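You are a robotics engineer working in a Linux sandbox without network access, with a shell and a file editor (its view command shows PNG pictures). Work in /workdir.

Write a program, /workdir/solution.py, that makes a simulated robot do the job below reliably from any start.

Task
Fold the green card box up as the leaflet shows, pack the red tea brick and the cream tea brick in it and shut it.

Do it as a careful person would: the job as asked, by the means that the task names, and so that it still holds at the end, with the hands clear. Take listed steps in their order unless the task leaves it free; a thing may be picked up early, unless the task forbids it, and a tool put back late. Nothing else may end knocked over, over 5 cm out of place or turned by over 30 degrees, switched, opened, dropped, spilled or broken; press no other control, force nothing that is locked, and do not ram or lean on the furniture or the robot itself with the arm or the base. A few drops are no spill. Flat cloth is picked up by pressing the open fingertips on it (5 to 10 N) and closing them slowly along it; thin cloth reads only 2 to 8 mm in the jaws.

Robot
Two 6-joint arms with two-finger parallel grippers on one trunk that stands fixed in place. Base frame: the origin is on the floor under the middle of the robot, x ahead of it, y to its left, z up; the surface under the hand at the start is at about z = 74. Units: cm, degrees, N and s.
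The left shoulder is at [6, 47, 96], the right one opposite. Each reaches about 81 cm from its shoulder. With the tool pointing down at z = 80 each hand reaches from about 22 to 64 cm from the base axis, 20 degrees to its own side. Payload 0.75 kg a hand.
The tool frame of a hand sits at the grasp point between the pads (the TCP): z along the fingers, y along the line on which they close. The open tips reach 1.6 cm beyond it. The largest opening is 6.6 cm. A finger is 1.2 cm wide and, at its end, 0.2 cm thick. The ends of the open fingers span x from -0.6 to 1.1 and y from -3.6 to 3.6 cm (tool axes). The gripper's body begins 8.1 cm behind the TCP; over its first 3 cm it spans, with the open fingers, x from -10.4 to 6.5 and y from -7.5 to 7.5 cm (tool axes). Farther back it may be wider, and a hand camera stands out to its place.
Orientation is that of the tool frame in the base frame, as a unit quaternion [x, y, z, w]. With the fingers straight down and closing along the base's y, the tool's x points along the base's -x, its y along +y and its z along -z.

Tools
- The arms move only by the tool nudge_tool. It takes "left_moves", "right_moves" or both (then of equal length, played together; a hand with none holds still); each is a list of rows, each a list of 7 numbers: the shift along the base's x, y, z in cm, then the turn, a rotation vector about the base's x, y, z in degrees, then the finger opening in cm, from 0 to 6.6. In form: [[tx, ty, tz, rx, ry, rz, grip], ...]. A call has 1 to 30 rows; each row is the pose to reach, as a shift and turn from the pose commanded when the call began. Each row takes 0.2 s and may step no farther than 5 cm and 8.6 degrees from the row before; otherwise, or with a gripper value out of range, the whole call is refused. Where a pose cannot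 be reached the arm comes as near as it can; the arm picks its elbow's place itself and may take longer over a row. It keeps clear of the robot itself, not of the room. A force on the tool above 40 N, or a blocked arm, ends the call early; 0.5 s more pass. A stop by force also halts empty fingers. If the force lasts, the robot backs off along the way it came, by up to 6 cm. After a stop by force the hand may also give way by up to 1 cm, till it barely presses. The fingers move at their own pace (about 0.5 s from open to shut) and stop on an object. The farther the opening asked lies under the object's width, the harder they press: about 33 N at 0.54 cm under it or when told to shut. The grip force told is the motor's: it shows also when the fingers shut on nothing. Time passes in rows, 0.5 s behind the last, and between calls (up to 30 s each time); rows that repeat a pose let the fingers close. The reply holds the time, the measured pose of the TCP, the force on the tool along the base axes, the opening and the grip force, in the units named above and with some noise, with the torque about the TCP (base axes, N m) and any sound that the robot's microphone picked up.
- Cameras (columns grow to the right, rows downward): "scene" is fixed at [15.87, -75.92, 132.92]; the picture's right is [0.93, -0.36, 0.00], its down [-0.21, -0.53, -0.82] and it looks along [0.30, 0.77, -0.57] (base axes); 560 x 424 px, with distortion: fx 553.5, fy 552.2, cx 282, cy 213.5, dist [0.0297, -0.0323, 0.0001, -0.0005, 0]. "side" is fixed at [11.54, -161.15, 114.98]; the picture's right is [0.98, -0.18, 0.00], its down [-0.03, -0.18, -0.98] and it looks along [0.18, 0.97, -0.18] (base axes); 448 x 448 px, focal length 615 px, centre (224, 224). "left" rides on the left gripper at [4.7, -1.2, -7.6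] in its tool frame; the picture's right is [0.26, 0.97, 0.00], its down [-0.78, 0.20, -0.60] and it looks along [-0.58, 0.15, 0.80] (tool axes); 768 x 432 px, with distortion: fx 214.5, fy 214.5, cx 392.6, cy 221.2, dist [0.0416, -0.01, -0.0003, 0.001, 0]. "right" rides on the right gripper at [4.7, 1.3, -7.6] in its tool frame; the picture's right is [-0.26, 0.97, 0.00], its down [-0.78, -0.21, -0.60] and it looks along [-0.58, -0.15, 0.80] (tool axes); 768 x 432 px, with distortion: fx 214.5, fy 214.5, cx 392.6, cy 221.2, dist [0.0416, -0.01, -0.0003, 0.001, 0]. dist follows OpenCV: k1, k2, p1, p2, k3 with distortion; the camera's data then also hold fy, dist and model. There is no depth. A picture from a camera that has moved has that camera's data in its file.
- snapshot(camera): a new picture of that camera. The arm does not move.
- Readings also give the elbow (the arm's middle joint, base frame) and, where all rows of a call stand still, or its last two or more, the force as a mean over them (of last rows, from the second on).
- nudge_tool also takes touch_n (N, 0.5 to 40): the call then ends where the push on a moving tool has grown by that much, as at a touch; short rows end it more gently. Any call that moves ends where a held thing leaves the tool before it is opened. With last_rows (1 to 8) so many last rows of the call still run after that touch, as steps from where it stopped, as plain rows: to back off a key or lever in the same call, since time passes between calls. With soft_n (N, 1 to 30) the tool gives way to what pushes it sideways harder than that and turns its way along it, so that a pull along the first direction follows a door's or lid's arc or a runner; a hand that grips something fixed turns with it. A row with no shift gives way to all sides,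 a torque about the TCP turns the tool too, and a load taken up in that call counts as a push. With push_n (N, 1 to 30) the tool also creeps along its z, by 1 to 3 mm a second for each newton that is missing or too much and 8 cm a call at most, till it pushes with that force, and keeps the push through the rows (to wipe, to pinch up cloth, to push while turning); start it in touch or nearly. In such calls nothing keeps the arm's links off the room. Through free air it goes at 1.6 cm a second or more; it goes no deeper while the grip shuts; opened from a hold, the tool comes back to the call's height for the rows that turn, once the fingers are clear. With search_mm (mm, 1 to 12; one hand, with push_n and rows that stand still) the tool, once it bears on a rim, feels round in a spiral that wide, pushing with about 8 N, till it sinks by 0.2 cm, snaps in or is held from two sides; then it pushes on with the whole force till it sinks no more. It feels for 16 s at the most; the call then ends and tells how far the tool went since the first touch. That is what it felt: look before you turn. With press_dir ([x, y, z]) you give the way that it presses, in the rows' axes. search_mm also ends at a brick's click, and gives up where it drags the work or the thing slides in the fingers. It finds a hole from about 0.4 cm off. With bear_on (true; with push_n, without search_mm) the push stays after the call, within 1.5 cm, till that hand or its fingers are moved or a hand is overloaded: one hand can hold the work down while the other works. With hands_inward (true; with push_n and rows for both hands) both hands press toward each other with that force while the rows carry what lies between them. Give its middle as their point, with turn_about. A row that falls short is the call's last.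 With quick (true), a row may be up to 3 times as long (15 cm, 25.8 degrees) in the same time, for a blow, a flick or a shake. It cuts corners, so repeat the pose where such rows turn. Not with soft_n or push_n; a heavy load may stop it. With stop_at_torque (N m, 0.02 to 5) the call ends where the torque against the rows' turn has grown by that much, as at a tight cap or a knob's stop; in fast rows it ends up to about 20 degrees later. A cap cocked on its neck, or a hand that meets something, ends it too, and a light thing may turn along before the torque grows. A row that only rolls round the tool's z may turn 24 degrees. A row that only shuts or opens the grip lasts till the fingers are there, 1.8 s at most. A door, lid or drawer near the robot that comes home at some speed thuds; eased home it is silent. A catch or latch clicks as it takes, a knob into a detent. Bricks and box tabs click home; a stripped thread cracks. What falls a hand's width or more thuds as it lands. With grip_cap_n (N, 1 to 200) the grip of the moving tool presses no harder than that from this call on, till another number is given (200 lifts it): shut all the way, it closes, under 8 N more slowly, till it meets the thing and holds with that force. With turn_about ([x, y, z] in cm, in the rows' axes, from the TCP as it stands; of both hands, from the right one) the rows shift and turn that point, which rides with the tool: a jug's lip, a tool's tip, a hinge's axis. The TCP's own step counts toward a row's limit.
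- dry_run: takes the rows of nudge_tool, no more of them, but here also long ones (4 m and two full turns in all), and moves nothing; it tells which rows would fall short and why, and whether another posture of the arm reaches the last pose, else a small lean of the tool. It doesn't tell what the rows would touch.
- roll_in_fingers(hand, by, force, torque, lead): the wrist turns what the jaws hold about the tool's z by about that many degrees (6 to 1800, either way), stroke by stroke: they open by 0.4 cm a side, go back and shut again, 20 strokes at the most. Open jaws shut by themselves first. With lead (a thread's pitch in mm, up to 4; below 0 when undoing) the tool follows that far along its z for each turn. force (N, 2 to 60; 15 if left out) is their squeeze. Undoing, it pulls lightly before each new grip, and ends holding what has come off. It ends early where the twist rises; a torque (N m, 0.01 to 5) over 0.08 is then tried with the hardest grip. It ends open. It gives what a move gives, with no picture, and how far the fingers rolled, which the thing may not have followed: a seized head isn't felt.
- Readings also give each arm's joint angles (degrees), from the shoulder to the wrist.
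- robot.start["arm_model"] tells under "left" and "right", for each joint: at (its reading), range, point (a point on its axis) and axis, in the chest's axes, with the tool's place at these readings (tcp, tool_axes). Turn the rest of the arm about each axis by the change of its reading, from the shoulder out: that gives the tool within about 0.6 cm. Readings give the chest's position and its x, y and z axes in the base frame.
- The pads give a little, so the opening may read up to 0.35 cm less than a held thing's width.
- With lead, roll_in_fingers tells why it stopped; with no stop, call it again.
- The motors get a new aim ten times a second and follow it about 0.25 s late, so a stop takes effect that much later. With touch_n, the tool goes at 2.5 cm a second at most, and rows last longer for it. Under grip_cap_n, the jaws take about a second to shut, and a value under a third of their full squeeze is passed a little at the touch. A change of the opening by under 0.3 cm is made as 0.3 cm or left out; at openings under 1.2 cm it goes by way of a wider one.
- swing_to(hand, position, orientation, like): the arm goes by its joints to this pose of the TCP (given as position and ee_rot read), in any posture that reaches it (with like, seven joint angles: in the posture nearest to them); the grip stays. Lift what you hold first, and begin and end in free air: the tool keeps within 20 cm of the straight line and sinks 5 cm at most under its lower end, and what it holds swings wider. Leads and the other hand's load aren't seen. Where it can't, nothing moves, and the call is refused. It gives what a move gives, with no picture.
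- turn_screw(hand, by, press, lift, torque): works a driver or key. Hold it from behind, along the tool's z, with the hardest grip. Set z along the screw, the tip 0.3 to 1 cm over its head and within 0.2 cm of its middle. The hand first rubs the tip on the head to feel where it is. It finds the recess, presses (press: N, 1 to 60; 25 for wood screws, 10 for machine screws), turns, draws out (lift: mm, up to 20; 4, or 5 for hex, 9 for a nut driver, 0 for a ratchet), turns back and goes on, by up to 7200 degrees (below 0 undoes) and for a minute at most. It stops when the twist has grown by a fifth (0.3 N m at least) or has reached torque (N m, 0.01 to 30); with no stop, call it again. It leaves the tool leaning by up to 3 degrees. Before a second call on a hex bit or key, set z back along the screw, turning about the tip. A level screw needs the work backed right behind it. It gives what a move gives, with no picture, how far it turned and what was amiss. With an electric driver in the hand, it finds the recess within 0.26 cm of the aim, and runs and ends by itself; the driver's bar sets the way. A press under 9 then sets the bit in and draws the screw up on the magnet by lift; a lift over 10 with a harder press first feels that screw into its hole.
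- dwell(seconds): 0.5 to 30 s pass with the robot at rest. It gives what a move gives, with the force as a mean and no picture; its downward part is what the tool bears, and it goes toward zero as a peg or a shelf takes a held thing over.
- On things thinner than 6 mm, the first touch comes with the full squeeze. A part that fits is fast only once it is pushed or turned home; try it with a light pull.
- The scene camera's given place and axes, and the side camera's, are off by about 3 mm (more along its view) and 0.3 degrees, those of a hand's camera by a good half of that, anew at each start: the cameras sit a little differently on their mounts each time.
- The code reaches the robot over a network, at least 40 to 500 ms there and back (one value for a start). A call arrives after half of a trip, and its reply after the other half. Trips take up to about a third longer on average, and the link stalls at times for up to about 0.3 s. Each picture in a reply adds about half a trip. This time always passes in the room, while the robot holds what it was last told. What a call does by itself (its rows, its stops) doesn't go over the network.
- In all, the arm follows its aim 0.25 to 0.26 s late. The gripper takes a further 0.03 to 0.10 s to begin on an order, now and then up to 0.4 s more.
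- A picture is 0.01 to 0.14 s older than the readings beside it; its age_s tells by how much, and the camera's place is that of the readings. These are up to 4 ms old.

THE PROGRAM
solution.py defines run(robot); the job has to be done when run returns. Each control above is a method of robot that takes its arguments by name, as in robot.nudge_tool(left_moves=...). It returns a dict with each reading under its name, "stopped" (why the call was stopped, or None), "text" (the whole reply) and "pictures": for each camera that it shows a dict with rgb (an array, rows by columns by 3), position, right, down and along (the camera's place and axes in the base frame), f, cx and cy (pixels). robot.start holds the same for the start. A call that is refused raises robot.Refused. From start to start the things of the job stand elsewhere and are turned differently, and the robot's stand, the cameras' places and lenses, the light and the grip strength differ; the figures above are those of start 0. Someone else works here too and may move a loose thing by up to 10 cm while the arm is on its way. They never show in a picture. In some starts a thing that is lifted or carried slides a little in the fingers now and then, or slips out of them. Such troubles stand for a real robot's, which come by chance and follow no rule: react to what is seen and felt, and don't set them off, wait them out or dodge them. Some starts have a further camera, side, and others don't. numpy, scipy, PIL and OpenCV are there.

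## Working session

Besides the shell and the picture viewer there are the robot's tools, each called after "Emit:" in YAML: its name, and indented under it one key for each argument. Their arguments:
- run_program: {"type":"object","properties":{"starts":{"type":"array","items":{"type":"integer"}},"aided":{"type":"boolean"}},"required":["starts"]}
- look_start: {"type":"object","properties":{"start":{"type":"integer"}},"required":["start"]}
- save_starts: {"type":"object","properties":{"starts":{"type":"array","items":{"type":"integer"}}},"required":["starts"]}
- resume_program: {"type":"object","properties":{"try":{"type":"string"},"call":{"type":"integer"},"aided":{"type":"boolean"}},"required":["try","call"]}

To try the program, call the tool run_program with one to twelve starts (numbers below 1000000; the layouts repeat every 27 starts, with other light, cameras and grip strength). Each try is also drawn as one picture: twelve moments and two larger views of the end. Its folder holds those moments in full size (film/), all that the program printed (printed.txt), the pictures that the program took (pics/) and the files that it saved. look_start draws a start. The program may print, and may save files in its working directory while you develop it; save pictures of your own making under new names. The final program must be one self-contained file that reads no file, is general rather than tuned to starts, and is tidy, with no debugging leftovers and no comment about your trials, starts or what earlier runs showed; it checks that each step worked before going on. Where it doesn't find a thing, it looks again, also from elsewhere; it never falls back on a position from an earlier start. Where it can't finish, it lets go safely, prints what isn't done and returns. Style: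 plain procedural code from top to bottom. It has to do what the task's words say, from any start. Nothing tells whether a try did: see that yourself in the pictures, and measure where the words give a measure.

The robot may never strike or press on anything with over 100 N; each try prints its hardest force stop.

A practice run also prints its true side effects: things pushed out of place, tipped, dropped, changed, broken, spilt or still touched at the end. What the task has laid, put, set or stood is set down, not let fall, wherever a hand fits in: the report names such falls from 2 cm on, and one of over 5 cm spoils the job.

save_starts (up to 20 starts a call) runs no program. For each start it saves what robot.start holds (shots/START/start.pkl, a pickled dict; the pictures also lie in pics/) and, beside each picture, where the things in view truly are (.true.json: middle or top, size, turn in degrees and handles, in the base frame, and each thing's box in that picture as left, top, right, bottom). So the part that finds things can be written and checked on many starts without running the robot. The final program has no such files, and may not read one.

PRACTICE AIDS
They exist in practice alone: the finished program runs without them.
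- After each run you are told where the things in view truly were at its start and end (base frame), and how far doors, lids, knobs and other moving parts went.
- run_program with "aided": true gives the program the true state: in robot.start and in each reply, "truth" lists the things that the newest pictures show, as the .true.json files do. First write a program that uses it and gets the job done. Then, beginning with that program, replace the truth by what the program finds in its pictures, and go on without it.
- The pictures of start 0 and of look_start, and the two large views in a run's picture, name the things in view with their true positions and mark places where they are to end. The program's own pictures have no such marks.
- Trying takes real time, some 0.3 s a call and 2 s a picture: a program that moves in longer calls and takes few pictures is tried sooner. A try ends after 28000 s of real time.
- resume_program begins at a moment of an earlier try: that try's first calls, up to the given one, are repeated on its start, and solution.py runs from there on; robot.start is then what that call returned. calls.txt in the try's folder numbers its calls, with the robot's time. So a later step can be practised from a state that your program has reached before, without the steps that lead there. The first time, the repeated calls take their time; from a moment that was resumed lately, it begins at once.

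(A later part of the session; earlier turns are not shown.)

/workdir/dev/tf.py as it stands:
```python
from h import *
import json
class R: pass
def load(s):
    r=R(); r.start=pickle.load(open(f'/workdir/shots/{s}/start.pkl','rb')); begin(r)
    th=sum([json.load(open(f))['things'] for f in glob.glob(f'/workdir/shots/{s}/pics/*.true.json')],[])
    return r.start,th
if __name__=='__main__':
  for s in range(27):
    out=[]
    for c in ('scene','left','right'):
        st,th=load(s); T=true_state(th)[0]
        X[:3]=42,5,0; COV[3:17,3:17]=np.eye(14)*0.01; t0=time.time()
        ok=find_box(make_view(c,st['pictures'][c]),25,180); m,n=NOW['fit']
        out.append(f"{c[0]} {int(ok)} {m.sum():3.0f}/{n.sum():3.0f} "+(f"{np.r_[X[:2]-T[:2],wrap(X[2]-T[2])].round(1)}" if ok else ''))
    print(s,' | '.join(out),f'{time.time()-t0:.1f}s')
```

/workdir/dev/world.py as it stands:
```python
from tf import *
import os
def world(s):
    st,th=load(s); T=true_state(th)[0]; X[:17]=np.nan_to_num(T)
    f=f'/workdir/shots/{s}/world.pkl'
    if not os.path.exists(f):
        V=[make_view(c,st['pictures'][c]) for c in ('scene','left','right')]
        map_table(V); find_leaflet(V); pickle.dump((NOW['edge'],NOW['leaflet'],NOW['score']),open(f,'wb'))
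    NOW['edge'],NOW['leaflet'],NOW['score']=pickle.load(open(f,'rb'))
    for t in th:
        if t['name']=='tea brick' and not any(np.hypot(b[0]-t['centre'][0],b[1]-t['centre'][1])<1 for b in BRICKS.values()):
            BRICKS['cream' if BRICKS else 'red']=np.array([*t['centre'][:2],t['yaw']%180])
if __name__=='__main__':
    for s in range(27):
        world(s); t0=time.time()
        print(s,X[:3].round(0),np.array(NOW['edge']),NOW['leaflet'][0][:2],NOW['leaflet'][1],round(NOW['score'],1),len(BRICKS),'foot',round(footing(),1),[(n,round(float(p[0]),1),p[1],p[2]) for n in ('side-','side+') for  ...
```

```bash
cd /workdir && cat src/65_carry.py src/75_bricks.py
```

```text
# ---------------------------------------------------------------- moving the box

USUAL = np.array([40, 7, -55.0])  # a pose of the box at which both arms reach it well
STANDS = np.array(block(range(32, 53, 2), range(-5, 20, 2), range(-105, -34, 5)), float)


def apart(a, b):
    """How unlike two poses of the box are, in cm."""
    return np.linalg.norm((np.array(a) - b) * [1, 1, 0.22], axis=-1)


def with_box_at(pose, function, *arguments):
    """What a function would give if the box stood at another pose."""
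    own = X[:3].copy()
    X[:3] = pose
    result = function(*arguments)
    X[:3] = own
    return result


def footing():
    """What the box has to spare toward other things, the table's edge and the robot's stand."""
    points = outline_points(X)[::4]
    return min(gap_to_things(points) - 1.5, on_table(at(-4.5, 0, 0)) - 4, points[:, 0].min() - 12,
               points[points[:, 2] > TABLE + 3, 0].min(initial=99) - PLATE[0] - 1.5)


def route(goal):
    """Poses through which the box can slide to a goal without touching anything, if there are such."""
    start, least = X[:3].copy(), min(footing(), 0) - 0.1
    f = np.linspace(0, 1, int(max(np.linalg.norm((goal - start)[:2]) / 1.5, abs(goal[2] - start[2]) / 5)) + 3)[:, None]
    for aside in sorted(block((0, -3, 3, -7, 7), (0, -3, 3, -7, 7), (0, -12, 12)), key=lambda aside: apart(aside, 0)):
        poses = start + (goal - start) * f + np.sin(np.pi * f) * aside
        if all(with_box_at(pose, footing) > least for pose in poses):
            return poses


def on_side(name, style, radius=2.1, grip=0.0):
    return astride(name, style, X[ANGLE[name]], radius, grip)


def plan_slide(poses):
    """The room there is for sliding the box through some poses, and the style, hand and side that have most."""
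    poses = poses[np.linspace(0, len(poses) - 1, 6).astype(int)]
    plans = [(*best_style(hand, lambda style: [with_box_at(pose, on_side, name, style) for pose in poses]), hand, name)
             for hand in HANDS for name in ('side-', 'side+') if X[ANGLE[name]] > 60]
    return max(plans, key=lambda plan: plan[0])


def slide(goal):
    """Takes the box by a raised side and slides it toward a goal, as far as one grip allows."""
    poses = route(goal)
    while poses is not None and len(poses) > 2 and plan_slide(poses)[0] < 0:
        poses = poses[:-2]
    if poses is None or len(poses) < 3:
        raise GiveUp('the box cannot be moved to where the hands reach it')
    _, style, hand, name = plan_slide(poses)
    print(f'slide {X[:3]} -> {poses[-1]} {hand} {name} {style}')  # dev
    park(other(hand))
    approach(hand, lambda: on_side(name, style, 7.5, 2.6))
    poses = poses + np.linspace(1, 0, len(poses))[:, None] * (X[:3] - poses[0])
    go(hand, *on_side(name, style, 5.2, 2.6))
    settle(hand, 0.3)
    go(hand, *on_side(name, style, grip=2.6))
    go(hand, grip=0)
    follow(hand, [with_box_at(pose, on_side, name, style) for pose in poses[1:]])
    X[:3] = poses[-1]
    go(hand, grip=2.6)
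    go(hand, *on_side(name, style, 7.5, 2.6), pace=2.0)
    look(hand)


def best_pressing(spot, goal):
    """The room there is for pressing on a spot and drawing it to a goal, the two tool poses, and the hand."""
    plans = []
    for hand, tilt, roll in itertools.product(HANDS, range(0, 41, 4), (0, 160, -160)):
        M = leaning(own_way(hand, spot), tilt, roll)
        way = [(p - M @ TIP + EZ * corner((1, tilt)), M, 2.5) for p in (spot, goal)]
        plans.append((min(room(hand, way + [drawn_back(way[0], 2, 4)]), 1.5) - 0.01 * tilt, way, hand))
    return max(plans, key=lambda plan: plan[0])


def drag(hand, way):
    """Presses the fingertips on a flat thing and draws it along."""
    park(other(hand))
    travel(hand, *drawn_back(way[0], 2, 4))
    ARM[hand]['spot'] = TIP
    go(hand, *way[0], push=-EZ * 7)
    go(hand, *way[1], push=-EZ * 7 + unit(way[1][0] - way[0][0]) * 2, pace=1.0)
    go(hand, push=(0, 0, 0), rest=0)
    go(hand, *drawn_back(way[1], 2, 4))


def drag_card(need):
    """Draws the card, which has no raised side yet, to a place near by where a step has more room, if there is one."""
    best, way, spot = min(need() + 0.4, 1.1) if need() > 0 else -np.inf, None, at(-3, 0, CARD)
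    least = min(footing(), 0.5) - 0.1
    for step in sorted(np.array(block(range(-14, 15, 2), range(-14, 15, 2), [0])), key=np.linalg.norm)[1:]:
        cost = 0.03 * np.linalg.norm(step)
        if 1.1 - cost > best and all(with_box_at(X[:3] + step * f, footing) > least for f in (0.5, 1)):
            there = min(with_box_at(X[:3] + step, need), 1.1)
            if there - cost > max(best, -0.3):
                spare, pressed, hand = best_pressing(spot, spot + step * 1.1)
                if spare > 0:
                    best, way = there - cost, (hand, pressed, step)
    if way:
        print(f'drag card {way[2]} {way[0]}')  # dev
        drag(*way[:2])
        X[:3] += way[2]
        doubt(slice(0, 3), (1, 1, 3))
        look(way[0], False)
    return bool(way)


def arrange(need, usual, leeway=np.inf):
    """Unless a step has room as it is, moves the box to a pose where it has, as near as can be to the usual one."""
    for _ in range(5):
        if max(X[ANGLE['side+']], X[ANGLE['side-']]) <= 60:
            if drag_card(need):
                continue
            break
        spare = need()
        best, goal = (min(spare + 0.3, 1) - 0.06 * max(apart(X[:3], usual) - leeway, 0) if spare > 0 else -np.inf), None
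        for pose in STANDS[np.argsort(apart(STANDS, usual))]:
            cost = 0.15 + 0.06 * apart(pose, usual)
            if 1 - cost <= best:
                break
            if apart(pose, X[:3]) > 2.5 and with_box_at(pose, footing) > 0.5:
                there = with_box_at(pose, need)
                if there > 0.3 and min(there, 1) - cost > best and route(pose) is not None:
                    best, goal = min(there, 1) - cost, pose
        if goal is None:
            break
        slide(goal)
    if need() < 0:
        raise GiveUp('there is no place for the box where the hands have room')
# ---------------------------------------------------------------- the tea bricks

BEDS = {'red': -2.9, 'cream': 2.2}  # where the bricks' middles go along u
OVER_WALL, OVER_BRICK = 5.8, 4.0  # how high a brick is lifted to go in, and to pass the other one


def spot_brick(hand, colour, middle):
    """Seeks a brick near some place with a hand's camera, from where that is."""
    view = take(hand)
    score, *place = find_brick(view, colour, find_brick(view, colour, middle, 13, 0.25)[1:3], 1, 0.1)
    report_brick(colour, score, place)  # dev
    if score > 0.48:
        BRICKS[colour] = np.array(place)
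    return score > 0.48


def seek_brick(colour, views=()):
    """Picks what looks like a brick in pictures of the whole table, and makes sure of it from close by."""
    BRICKS.pop(colour, None)
    for attempt in range(2):
        guesses = [find_brick(view, colour, (50, 0), 40, 0.25) for view in (views if views and not attempt else overview())]
        for _, x, y, _ in sorted(guesses, key=lambda guess: -guess[0]):
            place = np.array([x, y, TABLE])
            hand = min(HANDS, key=lambda hand: np.linalg.norm(place - ARM[hand]['shoulder']))
            park(other(hand))
            for pose in itertools.islice(viewpoints(hand, place, 20), 1 + attempt):
                travel(hand, *pose)
                if spot_brick(hand, colour, place):
                    return
    raise GiveUp(f'the {colour} brick is not to be seen')


def on_brick(brick, style, grip, lift=0.0):
    """Tool pose with the fingers on the long sides of a brick (x, y, angle) that is some way above the table."""
    flip, tilt, lean = style
    M = across(heading(brick[2] - 90), lean, (flip, tilt))
    height = 0.4 + corner((flip, tilt)) + abs(np.sin(lean * RAD)) * max(grip, BRICK[1]) / 2
    return np.array([*brick[:2], TABLE + height + lift]) - M @ TIP, M, grip


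def brick_outline(brick):
    return np.array(block(np.linspace(-4.5, 4.5, 5), (-2.2, 0, 2.2), [0])) @ turn(EZ * brick[2]).T + [*brick[:2], TABLE]


def carry_path(brick, goal):
    """Places for a brick on its way to a goal, round the lid if that stands up in between."""
    card, f = raised_card(), np.linspace(0, 1, 11)[:, None]
    high = card[card[:, 2] > TABLE + 5.5][::3]
    vias = np.vstack([(brick + goal)[:2] / 2, np.array(block(range(24, 66, 3), range(-30, 45, 3), [0]))[:, :2]])
    legs = np.stack([np.linspace(brick[:2], vias, 6), np.linspace(vias, goal[:2], 6)]).reshape(12, -1, 2)
    clear = (np.linalg.norm(legs[:, :, None] - high[:, :2], axis=3) - np.minimum(high[:, 2] - TABLE, 12)).min(2, initial=9)
    wrists = np.c_[legs.reshape(-1, 2), np.full(12 * len(vias), TABLE + 12)]
    clear = np.minimum(clear, gap_to_leaflet(wrists).reshape(12, -1) - 9)
    lengths = np.linalg.norm(vias - brick[:2], axis=1), np.linalg.norm(vias - goal[:2], axis=1)
    k = np.argmin(sum(lengths) + 30 * np.maximum(min(clear[0, 0], clear[-1, 0], 0) - clear.min(0), 0))
    stops = [0, (lengths[0][k] + 1e-6) / (lengths[0][k] + lengths[1][k] + 2e-6), 1]
    return np.hstack([np.interp(f, stops, [brick[n], vias[k, n], goal[n]]) for n in (0, 1)])


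def carry_way(path, angles, style, lift, grip=0.0):
    """Tool poses from where a brick lies to over its goal: low, but higher by the other brick and near the goal."""
    heights = np.interp(np.linalg.norm(path - path[-1], axis=1), (18, 23), (lift, min(lift, 2.2)))
    for brick in BRICKS.values():
        near = np.array([gap_to_brick(brick, np.array([[*place, TABLE]])) < 8 for place in path])
        if np.linalg.norm(brick[:2] - path[0]) > 3:
            heights[near] = np.maximum(heights[near], OVER_BRICK)
    steps = zip(path, np.linspace(*angles, len(path)), np.linspace(style[2], 0, len(path)), heights)
    return [on_brick([*path[0], angles[0]], style, grip)] + [
        on_brick([*place, angle], (*style[:2], lean), grip, height) for place, angle, lean, height in steps]


def plan_carry(hand, brick, goal, lift):
    """The room there is for carrying a brick to a goal, the brick's pose as it is to be taken, and the style."""
    best, path, card = (-np.inf, None, None), carry_path(brick, goal), raised_card()
    card = card[card[:, 2] > TABLE + 5.5]
    for tilt, lean in sorted(itertools.product((0, 10, -10, 18, -18, 25, -25, 32, -32, 38, -38), (0, 8, -8, 14, -14)),
                             key=lambda way: abs(way[0]) + 2.5 * abs(way[1])):
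        cost = 0.0007 * tilt ** 2 + 0.03 * abs(lean)
        for flip, half_turn in itertools.product((1, -1), (0, 180)):
            start, style = np.array([*brick[:2], goal[2] + wrap(brick[2] + half_turn - goal[2])]), (flip, tilt, lean)
            ends = on_brick(start, style, 6.6), on_brick(goal, (flip, tilt, 0), 0)
            most = min(1.5, *(margin(hand, [pose]) / 2 for pose in ends))
            if most - cost > best[0]:
                way = carry_way(path, (start[2], goal[2]), style, lift, 5) + [on_brick(goal, (flip, tilt, 0), 5)]
                most = min(most, room(hand, way[::3]), *(gap_to_hand(pose, card) - 0.5 for pose in way))
                best = max(best, (most - cost, start, style), key=lambda plan: plan[0])
    return best


def best_carry(brick, goal, lift):
    return max([(*plan_carry(hand, brick, goal, lift), hand) for hand in HANDS], key=lambda plan: plan[0])


def take_brick(colour, hand, brick, style):
    """Makes sure of a brick's place from above and takes it by its long sides. Gives that place."""
    park(other(hand))
    travel(hand, *on_brick(brick, style, 6.6, 6))
    if not spot_brick(hand, colour, brick):
        find_again(colour)
    change = BRICKS[colour] - brick
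    change[2] = wrap(2 * change[2]) / 2
    if apart(change, 0) > 2.5:
        raise Jam('the brick has been moved')
    brick = brick + change
    if not is_at(hand, on_brick(brick, style, 6.6, 6)):
        travel(hand, *on_brick(brick, style, 6.6, 6))
    go(hand, *on_brick(brick, style, 6.6, 2.5))
    settle(hand, 0.25)
    if not comes_down(hand, on_brick(brick, style, 6.6), 0.8):
        raise Jam('a finger has landed on something')
    go(hand, grip=0, grip_cap_n=20)
    print(f'grasp {opening(hand)}')  # dev
    if not 3.8 < opening(hand) < 4.9:
        raise Jam('the brick is not in the jaws')
    return brick


def comes_down(hand, pose, within, **options):
    go(hand, *pose, pace=0.8, **options)
    return tool(hand)[0][2] < pose[0][2] + within


def carry(colour, goal, lift, under):
    """Sets a brick down at a goal, on something of some thickness; where it meets something, it is brought back."""
    _, brick, style, hand = best_carry(BRICKS[colour], goal, lift)
    print(f'carry {colour} {brick} -> {goal} {hand} {style} {_:.1f}')  # dev
    brick = take_brick(colour, hand, brick, style)
    way, upright = carry_way(carry_path(brick, goal), (brick[2], goal[2]), style, lift), (*style[:2], 0)
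    follow(hand, way[1:], carrying=True)
    settle(hand, 0.15)
    if opening(hand) < 3.8:
        raise Jam('the brick has slipped out')
    free = (comes_down(hand, on_brick(goal, upright, 0, lift / 2), 0.7, carrying=True)
            and comes_down(hand, on_brick(goal, upright, 0, under), 1.2, push=-EZ * 2, carrying=True))
    if free:
        style = upright
    else:
        print('brought back')  # dev
        follow(hand, way[::-1], push=(0, 0, 0), carrying=True)
        goal = brick
    go(hand, grip=BRICK[1] + 0.6, grip_cap_n=200, push=(0, 0, 0))
    BRICKS[colour] = goal
    go(hand, *on_brick(goal, style, BRICK[1] + 0.6, 7), pace=1.0)
    go(hand, grip=6.6)
    if not free:
        raise Jam('something lies where the brick is to go')
    if not spot_brick(hand, colour, goal):
        find_again(colour)


def can_lie(brick, colour, card):
    """Whether a brick can lie at a place: well on the table, and clear of some card and of all other things."""
    points = brick_outline(brick)
    return (on_table(points).min() > 1 and gap_to_things(points, colour) > 2 and gap_to_brick(brick, card) > 2
            and np.linalg.norm(NOW['floor'] - brick[:2], axis=1).min() > 5)


def draw_near(colour, takers):
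    """Draws a brick along the table to where one of some hands can take it, if there is such a place."""
    brick, card = BRICKS[colour], outline_points(X)[::4]
    spot = np.array([*brick[:2], TABLE + BRICK[2]])

    def gap(step):
        return min(gap_to_brick(brick + step, card), gap_to_things(brick_outline(brick + step), colour))

    for step in sorted(np.array(block(range(-12, 13, 2), range(-20, 21, 2), [0])), key=np.linalg.norm)[2:]:
        if (can_lie(brick + step, colour, card) and min(gap(step * f) for f in (0.25, 0.5, 0.75)) > min(gap(0) - 0.1, 1)
                and any(plan_carry(hand, brick + step, brick + step, 1.5)[0] > 0.8 for hand in takers)):
            spare, way, hand = best_pressing(spot, spot + step * 1.1)
            if spare > 0:
                print(f'drag {colour} {step} {hand}')  # dev
                drag(hand, way)
                BRICKS[colour] = brick + step
                find_again(colour)
                return True
    return False


def find_again(colour):
    """Looks at the place where a brick should be, and all over the table if it is not there."""
    place = np.array([*BRICKS[colour][:2], TABLE])
    hand = min(HANDS, key=lambda hand: np.linalg.norm(place - ARM[hand]['shoulder']))
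    park(other(hand))
    for pose in itertools.islice(viewpoints(hand, place, 20), 3):
        travel(hand, *pose)
        if spot_brick(hand, colour, place):
            return
    seek_brick(colour)


def find_bricks():
    for colour in list(BRICKS):
        find_again(colour)


def working_ground():
    """Points of the card, with its sides up, on its way to the usual pose, and of a finger in front of it there."""
    states = [np.r_[pose, state_with({'side+': 85, 'side-': 85})[3:]] for pose in np.linspace(X[:3], USUAL, 7)[1:]]
    return np.vstack([outline_points(state)[::6] for state in states] + [with_box_at(USUAL, at, 18, 0, 0)])


def move_aside(colour):
    """Sets a brick down out of the way of the folding, or draws it to where the right hand can do that."""
    brick, card = BRICKS[colour], np.vstack([working_ground(), outline_points(X)[::6]])
    takers = [hand for hand in HANDS if plan_carry(hand, brick, brick, 1.5)[0] > 0.1]
    for x, y, _ in sorted(block(range(28, 64, 2), range(-38, 40, 2), [0]), key=lambda place: np.hypot(*(place - brick)[:2])):
        for hand in takers:
            goal = np.array([x, y, own_way(hand, np.array([x, y, 0]))])
            if (np.hypot(*(goal - ARM[hand]['shoulder'])[:2]) < 63 and gap_to_brick(goal, card) > 3
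                    and can_lie(goal, colour, card) and plan_carry(hand, brick, goal, 2.4)[0] > 0.1):
                return carry(colour, goal, 2.4, 0)
    if 'right' in takers or not draw_near(colour, ['right']):
        NOW['left lying'].add(colour)


def clear_ground():
    """Takes the bricks out of the way of the folding."""
    NOW['left lying'] = set()
    for colour in sorted(BRICKS, key=lambda colour: BRICKS[colour][1]):
        till(lambda: colour in NOW['left lying'] or gap_to_brick(BRICKS[colour], working_ground()) > 1.5,
             lambda: move_aside(colour), 5, f'the {colour} brick is in the way')


def bed(colour):
    return np.array([*at(BEDS[colour], 0, 0)[:2], X[2] + 90])


def is_packed(colour):
    """Whether a brick lies in the box, and leaves room for the wings, the flap and the brick still to come."""
    u, v, _ = ((brick_outline(BRICKS[colour]) - at(0, 0, 0)) @ turn(EZ * X[2])).T
    return -6.6 < u.min() and u.max() < (0.3 if 'cream' in BRICKS.keys() - {colour} else 5.3) and np.abs(v).max() < 6.8


def put_in(colour):
    """Brings a brick and the box within one hand's reach, and sets the brick in."""
    if best_carry(BRICKS[colour], BRICKS[colour], 1.5)[0] < 0.3 and draw_near(colour, HANDS):
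        return
    arrange(lambda: best_carry(BRICKS[colour], bed(colour), OVER_WALL)[0], (44, 5, -58))
    hand = best_carry(BRICKS[colour], bed(colour), OVER_WALL)[3]
    park(other(hand))
    look(hand, False)
    if best_carry(BRICKS[colour], bed(colour), OVER_WALL)[0] > -0.2:
        carry(colour, bed(colour), OVER_WALL, CARD)
        look(hand, False)


def pack_brick(colour):
    find_again(colour)
    till(lambda: is_packed(colour), lambda: put_in(colour), 7, f'the {colour} brick is not in the box')
    del BRICKS[colour]
```

```bash
cd /workdir && ls pics shots/0 shots/0/pics 2>/dev/null | head -40; cat dev/ends.py dev/pics.py dev/ed.py dev/dry.py; ls runs | tail -30
```

```text
pics:

shots/0:
pics
start.pkl
world.pkl

shots/0/pics:
000_left.json
000_left.png
000_left.true.json
000_right.json
000_right.png
000_right.true.json
000_scene.json
000_scene.png
000_scene.true.json
000_side.json
000_side.png
000_side.true.json
import sys,glob,cv2,numpy as np
ims=[]
for d in sorted(glob.glob(f'/workdir/runs/{int(sys.argv[1]):03d}_start*')):
    im=cv2.imread(sorted(glob.glob(d+'/film/11_*'))[0]); h,w=im.shape[:2]
    hsv=cv2.cvtColor(im,cv2.COLOR_BGR2HSV)
    c=im[int(h*0.40):int(h*0.78),int(w*0.35):int(w*0.73)]; c=cv2.resize(c,(320,242),interpolation=cv2.INTER_CUBIC)
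    cv2.putText(c,d.split('start')[1],(4,18),0,0.6,(0,255,255),2); ims.append(c)
while len(ims)%4: ims.append(0*ims[0])
cv2.imwrite('/workdir/v.png',np.vstack([np.hstack(ims[i:i+4]) for i in range(0,len(ims),4)]))
import sys,glob,cv2,numpy as np,os
# pics.py RUN START first last [cols]
d=glob.glob(f'/workdir/runs/{int(sys.argv[1]):03d}_start{sys.argv[2]}')[0]; a,b=int(sys.argv[3]),int(sys.argv[4]); c=int(sys.argv[5]) if sys.argv[5:] else 4
ims=[]
for f in sorted(glob.glob(d+'/pics/*.png')):
    n=int(os.path.basename(f).split('_')[0])
    if a<=n<=b:
        im=cv2.imread(f); im=im[:,96:672] if im.shape[1]==768 else im
        im=cv2.resize(im,(1280//c,960//c),interpolation=cv2.INTER_AREA); cv2.putText(im,os.path.basename(f)[:-4],(4,14),0,0.5,(0,255,255),1); ims.append(im)
while len(ims)%c: ims.append(0*ims[0])
cv2.imwrite('/workdir/v.png',np.vstack([np.hstack(ims[i:i+c]) for i in range(0,len(ims),c)]))
def sub(f,a,b,n=1):
    f='/workdir/src/'+f.removesuffix('.py')+'.py'; s=open(f).read(); assert a in s,(f,a); open(f,'w').write(s.replace(a,b) if n==0 else s.replace(a,b,n))
def cut(f,a,b,new):
    f='/workdir/src/'+f.removesuffix('.py')+'.py'; s=open(f).read(); i=s.index(a); j=s.index(b,i+1) if b else len(s); open(f,'w').write(s[:i]+new+s[j:])
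"""dry run of the planner with a perfect robot and no pictures"""
import h; from h import *
from world import world
import traceback
class Fake:
    n=0; start={}
    class Refused(Exception): pass
    def dwell(s,**k): pass
FIX={17:((44,14.75),(48,37.5),38),12:((45,18.75),(52.5,33),27),3:((0,29.75),(68.5,8.5),15),6:((44,23.25),(51.5,42.5),53),21:((45,18.75),(49.5,42.5),39),26:((45,18.75),(54,36),37),0:((0,29.25),(64.5,10),9),18:((0,20),(63,10),0)}
def f_send(hand,poses,carrying=False,**o):
    p,M,g=poses[-1]; a=ARM[hand]; a['command']=p,M; a['grip']=g; NOW['robot'].n+=1
    P,MM=chain(hand,a['aim'])[:2]; r=NOW['reply']
    r[hand+'_position']=P; r[hand+'_ee_rot']=Rotation.from_matrix(MM).as_quat(); r[hand+'_grip_width']=4.3 if (o.get('grip_cap_n')==16 or carrying) else max(g,0.2)
    pose=(P,MM,max(g,0)); G=[margin(hand,[pose])+2,*gaps_to_fixtures([pose]),gap_between(hand,pose,aimed(other(hand)))-1.5]
    if min(G)<-0.5: LOG.append(f"BAD {hand} {np.round(G,1)} {[f.name for f in traceback.extract_stack()[-6:-3]]}")
def f_look(hand,here=True):
    if not here: travel(hand,*next(viewpoints(hand,at(0,0,0))))
    for n in unknown():
        k=ANGLE[n]; v=X[k]
        X[k]={'side':{30:45}.get(round(v),82),'wing':{30:45}.get(round(v),95),'flap':{30:60}.get(round(v),60)}.get(n[:4],86 if 'ear' in n else v); COV[k,k]=1
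    COV[3:17,3:17]=np.eye(14)*.01
def f_latch(style,_l=latch): NOW['clicks']=2; _l(style)
def f_see(): X[ANGLE['back']],X[ANGLE['lid']]=87,94
LOG=[]
def pr(*a,**k):
    t=' '.join(str(x) for x in a)
    if not t.startswith(('#','==','grasp')): LOG.append(t)
h.__dict__.update(send=f_send,look=f_look,spot_brick=lambda *a:True,recall_command=lambda hand:None,settle=lambda *a:None,feel_flat_edge=lambda *a:-3,note=lambda *a:None,mark=lambda n:LOG.append('|'+n.split()[-1]),latch=f_latch,see_lid=f_see,print=pr,begin=lambda r:None)
DEV['first']='room'
np.set_printoptions(precision=0)
for s in map(int,sys.argv[1:]):
    world(s); NOW['reply']=dict(NOW['reply']); NOW['robot']=Fake(); NOW['floor']=np.array([[-99.,0]]); LOG.clear(); t0=time.time()
    if s in FIX: e,l,a=FIX[s]; NOW['edge']=e; NOW['leaflet']=np.array([*l,TABLE]),a
    for hand in HANDS: h.park(hand)
    h.run(NOW['robot'])
    import builtins; builtins.print(s,f'{time.time()-t0:.0f}s',re.sub(r'\s+',' ',' '.join(dict.fromkeys(LOG))).replace('. ',' ').replace('.]',']'),flush=True)
089_start128
089_start129
089_start134
090_start134
091_start134
092_start134
093_start162
093_start164
093_start165
093_start167
093_start168
093_start170
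093_start171
093_start172
093_start173
093_start175
093_start176
093_start178
094_start180
094_start185
094_start186
094_start190
094_start193
094_start196
094_start201
094_start204
094_start206
094_start208
094_start210
094_start215
```

View /workdir/start0/pics/000_scene.png

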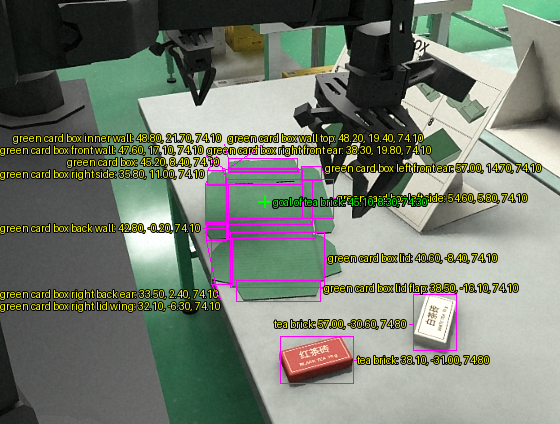

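```bash
cd /workdir && ls runs | head -12; ls runs/093_start162/pics | head -20; cat > dev/t13.py <<'E'
import cv2,numpy as np,glob
ims=[]
for f in sorted(glob.glob('/workdir/shots/*/pics/000_scene.png'))[:27]:
    im=cv2.imread(f); im=cv2.resize(im[0:300,260:560],(200,200)); cv2.putText(im,f.split('/')[3],(4,14),0,0.5,(0,255,255),1); ims.append(im)
while len(ims)%7: ims.append(0*ims[0])
cv2.imwrite('/workdir/v.png',np.vstack([np.hstack(ims[i:i+7]) for i in range(0,len(ims),7)]))
E
python3 dev/t13.py
```

```text
003_start0
004_start0
005_start0
006_start15
007_start22
008_start22
009_start22
010_start22
011_start15
011_start22
012_start20
013_start20
000_left.json
000_left.png
000_right.json
000_right.png
000_scene.json
000_scene.png
000_side.json
000_side.png
004_left.json
004_left.png
006_left.json
006_left.png
010_right.json
010_right.png
012_right.json
012_right.png
014_scene.json
014_scene.png
017_right.json
017_right.png
```

View /workdir/v.png

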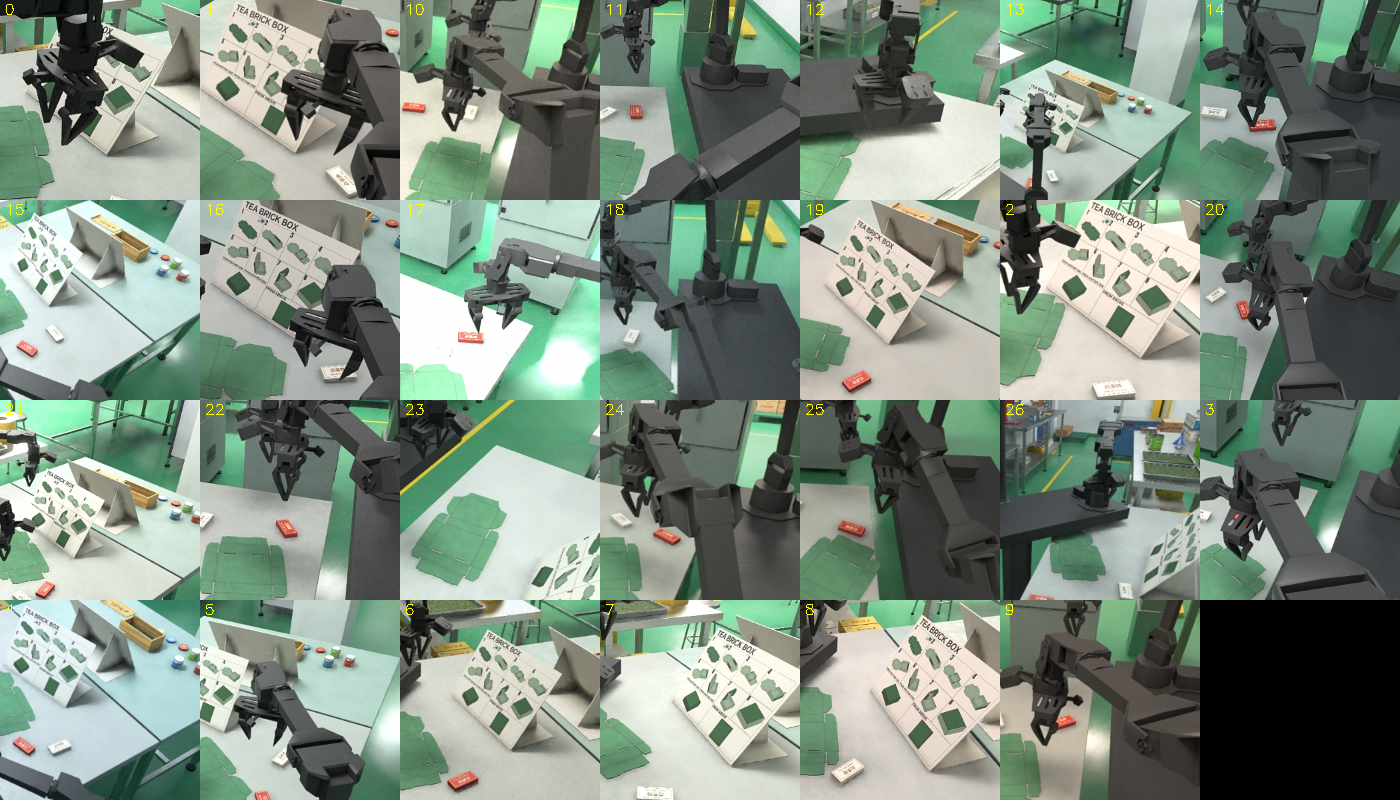

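```bash
cd /workdir && cat > dev/t13.py <<'E'
import cv2,numpy as np,glob
im=cv2.imread('/workdir/shots/2/pics/000_scene.png')
src=np.float32([[260+88*1.5,0*1.5],[260+212*1.5,32*1.5],[260+137*1.5,160*1.5],[260+40*1.5,88*1.5]])
H=cv2.getPerspectiveTransform(src,np.float32([[40,20],[1000,20],[1000,700],[40,700]]))
cv2.imwrite('/workdir/v.png',cv2.warpPerspective(im,H,(1040,740),flags=cv2.INTER_CUBIC))
E
python3 dev/t13.py
```

```text
(no output)
```

View /workdir/v.png

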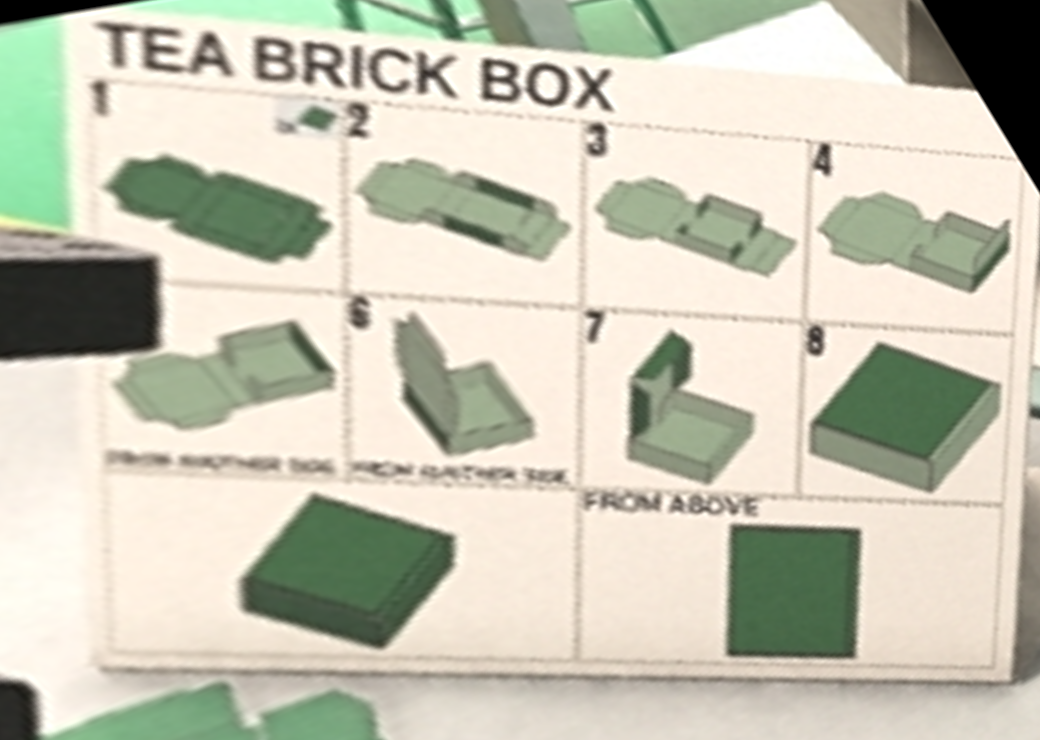

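```bash
cd /workdir && cp -r src dev/src_v11 && cat dev/world.py dev/rec.py && grep -h "mark fold the wings" runs/094_start*/log.txt | tr '\n' ' '; ls -d runs/094_start*; grep -h -A1 "bend flap" runs/094_start*/log.txt | cut -c1-150 | head -40
```

```text
from tf import *
import os
def world(s):
    st,th=load(s); T=true_state(th)[0]; X[:17]=np.nan_to_num(T)
    f=f'/workdir/shots/{s}/world.pkl'
    if not os.path.exists(f):
        V=[make_view(c,st['pictures'][c]) for c in ('scene','left','right')]
        map_table(V); find_leaflet(V); pickle.dump((NOW['edge'],NOW['leaflet'],NOW['score']),open(f,'wb'))
    NOW['edge'],NOW['leaflet'],NOW['score']=pickle.load(open(f,'rb'))
    for t in th:
        if t['name']=='tea brick' and not any(np.hypot(b[0]-t['centre'][0],b[1]-t['centre'][1])<1 for b in BRICKS.values()):
            BRICKS['cream' if BRICKS else 'red']=np.array([*t['centre'][:2],t['yaw']%180])
if __name__=='__main__':
    for s in range(27):
        world(s); t0=time.time()
        print(s,X[:3].round(0),np.array(NOW['edge']),NOW['leaflet'][0][:2],NOW['leaflet'][1],round(NOW['score'],1),len(BRICKS),'foot',round(footing(),1),[(n,round(float(p[0]),1),p[1],p[2]) for n in ('side-','side+') for p in [plan_strip(n)]],round(time.time()-t0,2))
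import pickle,glob,os,json,sys,io,cv2,numpy as np,time
def pack(r):
    r=dict(r)
    if r.get('pictures'): r['pictures']={k:dict(v,rgb=cv2.imencode('.png',v['rgb'],[cv2.IMWRITE_PNG_COMPRESSION,1])[1]) for k,v in r['pictures'].items()}
    return r
def unpack(r):
    r=dict(r)
    if r.get('pictures'): r['pictures']={k:dict(v,rgb=cv2.imdecode(v['rgb'],1)) for k,v in r['pictures'].items()}
    return r
def folder(n):
    n=str(n).split('_'); return sorted(glob.glob(f'/workdir/runs/{int(n[0]):03d}_start'+(n[1] if n[1:] else '*')))[0]
def read(n,name='calls.pkl'):
    out=[]
    with open(folder(n)+'/'+name,'rb') as f:
        while True:
            try: out.append(pickle.load(f))
            except EOFError: return out
class Rec:
    """records every reply; numbering goes on from n"""
    def __init__(s,robot,n=0):
        s.rb=robot; s.Refused=robot.Refused; s.n=n; s.f=open('calls.pkl','wb'); s.start=robot.start
        for k in range(n): s.keep(('old',{},{}))
        s.keep(('start',{},pack(s.start)))
    def keep(s,x): pickle.dump(x,s.f); s.f.flush()
    def __getattr__(s,name):
        def call(**kw):
            r=getattr(s.rb,name)(**kw); s.n+=1; s.last=r; s.keep((name,kw,pack(r))); return r
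        return call
== mark fold the wings and the flap call 382 == mark fold the wings and the flap call 396 == mark fold the wings and the flap call 373 == mark fold the wings and the flap call 388 == mark fold the wings and the flap call 390 == mark fold the wings and the flap call 407 == mark fold the wings and the flap call 414 == mark fold the wings and the flap call 415 == mark fold the wings and the flap call 418 == mark fold the wings and the flap call 425 == mark fold the wings and the flap call 389 runs/094_start180
runs/094_start185
runs/094_start186
runs/094_start190
runs/094_start193
runs/094_start196
runs/094_start201
runs/094_start204
runs/094_start206
runs/094_start208
runs/094_start210
runs/094_start215
#560 bend flap rest 54 g 3.35 f 0.1 tips [-20.65  -0.13   0.23] [-23.55  -0.14   1.91] want 116 is 109
#565 l 56/63 flap=64
```

```bash
cd /workdir && sed -n '/mark fold the wings/,$p' runs/094_start185/log.txt | cut -c1-170; cat dev/trace.py
```

```text
== mark fold the wings and the flap call 396
#399 l 126/142
#415 prise wing+ rest 0 a 1.2 lean -3.6 span 4.55 got (4.29, -0.25)->1.79 f 0.1 is 12
#420 l 134/153 at(40.2,5.7,-52) w+=12[7]
#427 prise wing+ rest 7 a 1.7 lean -1.4 span 4.98 got (4.96, -0.14)->3.14 f 4.8 is 63
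#432 l 132/151 w+=34[37]
#439 prise wing+ rest 37 a 2.4 lean -1.4 span 5.09 got (4.22, -0.12)->1.92 f 0.1 is 126
#444 l 122/137 at(40.3,5.1,-50) w+=66
#446 l 117/132
#448 l 117/133
#454 bend wing+ rest 68 g 2.08 f 0.0 tips [-18.73   3.65   0.26] [-18.74   5.63   0.9 ] want 163 is 158
#459 l 142/187 w+=95
#461 l 144/158
slide [ 40.41   4.83 -49.54] -> [ 46.   7. -75.] left side- (-1, 0)
#463 l 159/189 be-=87
#471 l 150/177 at(46.1,7.0,-75) be+=87
#474 l 61/62
#489 prise wing- rest 0 a 1.2 lean -3.6 span 4.55 got (3.84, -0.25)->2.88 f 17.8 is 45
#494 l 64/64 w-=16[20]
#501 prise wing- rest 20 a 2.4 lean -1.4 span 5.56 got (5.44, -0.12)->2.14 f 0.7 is 125
#506 l 59/63 at(47.0,6.6,-78) w-=62
#508 l 193/253
#510 l 57/59
#516 bend wing- rest 63 g 2.18 f 0.1 tips [-18.55  -3.5    0.26] [-18.55  -5.58   0.91] want 163 is 158
#521 l 57/92 w-=94
#523 l 214/284
#525 l 54/67 unmet be+
#527 l 153/178
#542 prise flap rest 0 a 1.2 lean -4.1 span 4.40 got (3.94, -0.26)->2.91 f 16.8 is 46
#547 l 62/73 at(47.5,5.7,-78) flap=19
#554 prise flap rest 20 a 2.4 lean -1.4 span 5.41 got (5.34, -0.13)->1.7 f 0.0 is 130
#559 l 51/62 flap=68
#561 l 162/194
== mark raise the back wall call 561
slide [ 47.9   5.4 -78.2] -> [ 44.   7. -70.] left side- (1, 0)
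#563 l 78/102
#570 l 66/83 at(44.1,7.1,-70)
#573 r 175/187
#578 l 94/111
#586 lift lid g 0.19 is nan/12/63
#591 l 105/122 flap=65
#593 l 139/162 back=23
#596 back up is 91/18/nan
#603 l 108/158 unmet w+ at(45.2,1.8,-75) lid=8[0]
#605 l 150/221 d(-0.3,0.0,0.2) at(43.9,0.6,-84) flap=63[67]
== mark pack the red brick call 605
#609 brick red 0.80 [ 47.1 -34.8   4. ] d(0.1,0.2,1)
slide [ 43.88   0.65 -83.57] -> [ 42.   1. -60.] left side- (-1, 0)
#612 l 153/183 back=43[48]
#619 l 156/191 at(42.1,1.0,-60)
#622 r 128/155
carry red [ 47.1 -34.8   4. ] -> [40.72  3.55 30.21] right (1, 10, 0) 1.3
#624 brick red 0.86 [ 47.2 -35.    4. ] d(0.2,0.0,1)
grasp 4.32
#636 brick red 0.73 [40.9  3.2 31. ] d(-0.1,0.0,1)
#638 r 129/161
== mark pack the cream brick call 638
#640 brick cream 0.92 [ 45.1 -24.1 150. ] d(0.1,0.2,0)
#642 r 133/165 d(-0.2,0.1,0.8)
carry cream [ 45.1 -24.1 -30. ] -> [43.34 -0.87 30.32] right (1, 10, 0) 1.4
#644 brick cream 0.91 [ 45.1 -24.2 150. ] d(0.1,0.1,0)
grasp 4.32
#655 brick cream 0.92 [ 43.4  -1.3 211. ] d(-0.1,0.1,1)
#657 r 131/163
== mark shut the lid call 657
slide [ 42.47   0.57 -58.8 ] -> [ 44.   7. -70.] left side- (-1, 10)
#660 l 137/152 back=43
#667 l 141/164 at(43.9,6.8,-70)
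#670 r 85/87
#674 l 51/64 unmet flap d(-0.0,0.1,-0.1)
#676 l 109/157 unk flap
#678 l 123/152 unk flap
#681 l 137/214 unk flap
#684 l 115/147 unk flap
#687 l 115/162 unk flap
#691 back up is 91/15/63
stop gave [ 7.83 -0.13  0.23] [ 7.87 -0.    0.25]
#697 r 81/87 back=91 lid=71 flap=63[60] be+=90 be-=90[86]
#698 beside 68 edge 6.1 is 91/71/63
#705 pushed [ 5.51 -0.37  6.39] is 84/75/110
#711 down [ 5.31 -1.16  4.32] is 86/81/124
#713 off is 86/86/90
#714 r 62/70 unk flap back=86 lid=86 flap=90[83]
#722 pressed is 91/92/88
see_lid [(138, array([87., 94.])), (146, array([87., 90.])), (-42, array([54., 55.]))]
#732 l 152/164 at(44.0,6.0,-71) lid=92 flap=87[75]
import sys; sys.path.insert(0,'/workdir/dev')
import h; from h import *
# trace.py RUN hand first last : fingertips after each move
run,hand,a,b=sys.argv[1],sys.argv[2],int(sys.argv[3]),int(sys.argv[4])
for name,n,st in read(run,'marks.pkl'):
    if a<=n<=b and not isinstance(name,str):
        set_state(st); r=NOW['reply']; B=turn(EZ*X[2]).T; p,M=tool(hand); am=aimed(hand)
        print(n,'tips',local(fingertip(hand,1)),local(fingertip(hand,-1)),'miss',B@(p-am[0]),'push',(B@ARM[hand]['push']).round(0),'F',(B@r[hand+'_ft_force']).round(0),'g',r[hand+'_grip_width'],(r['stopped'] or '')[:30])
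```

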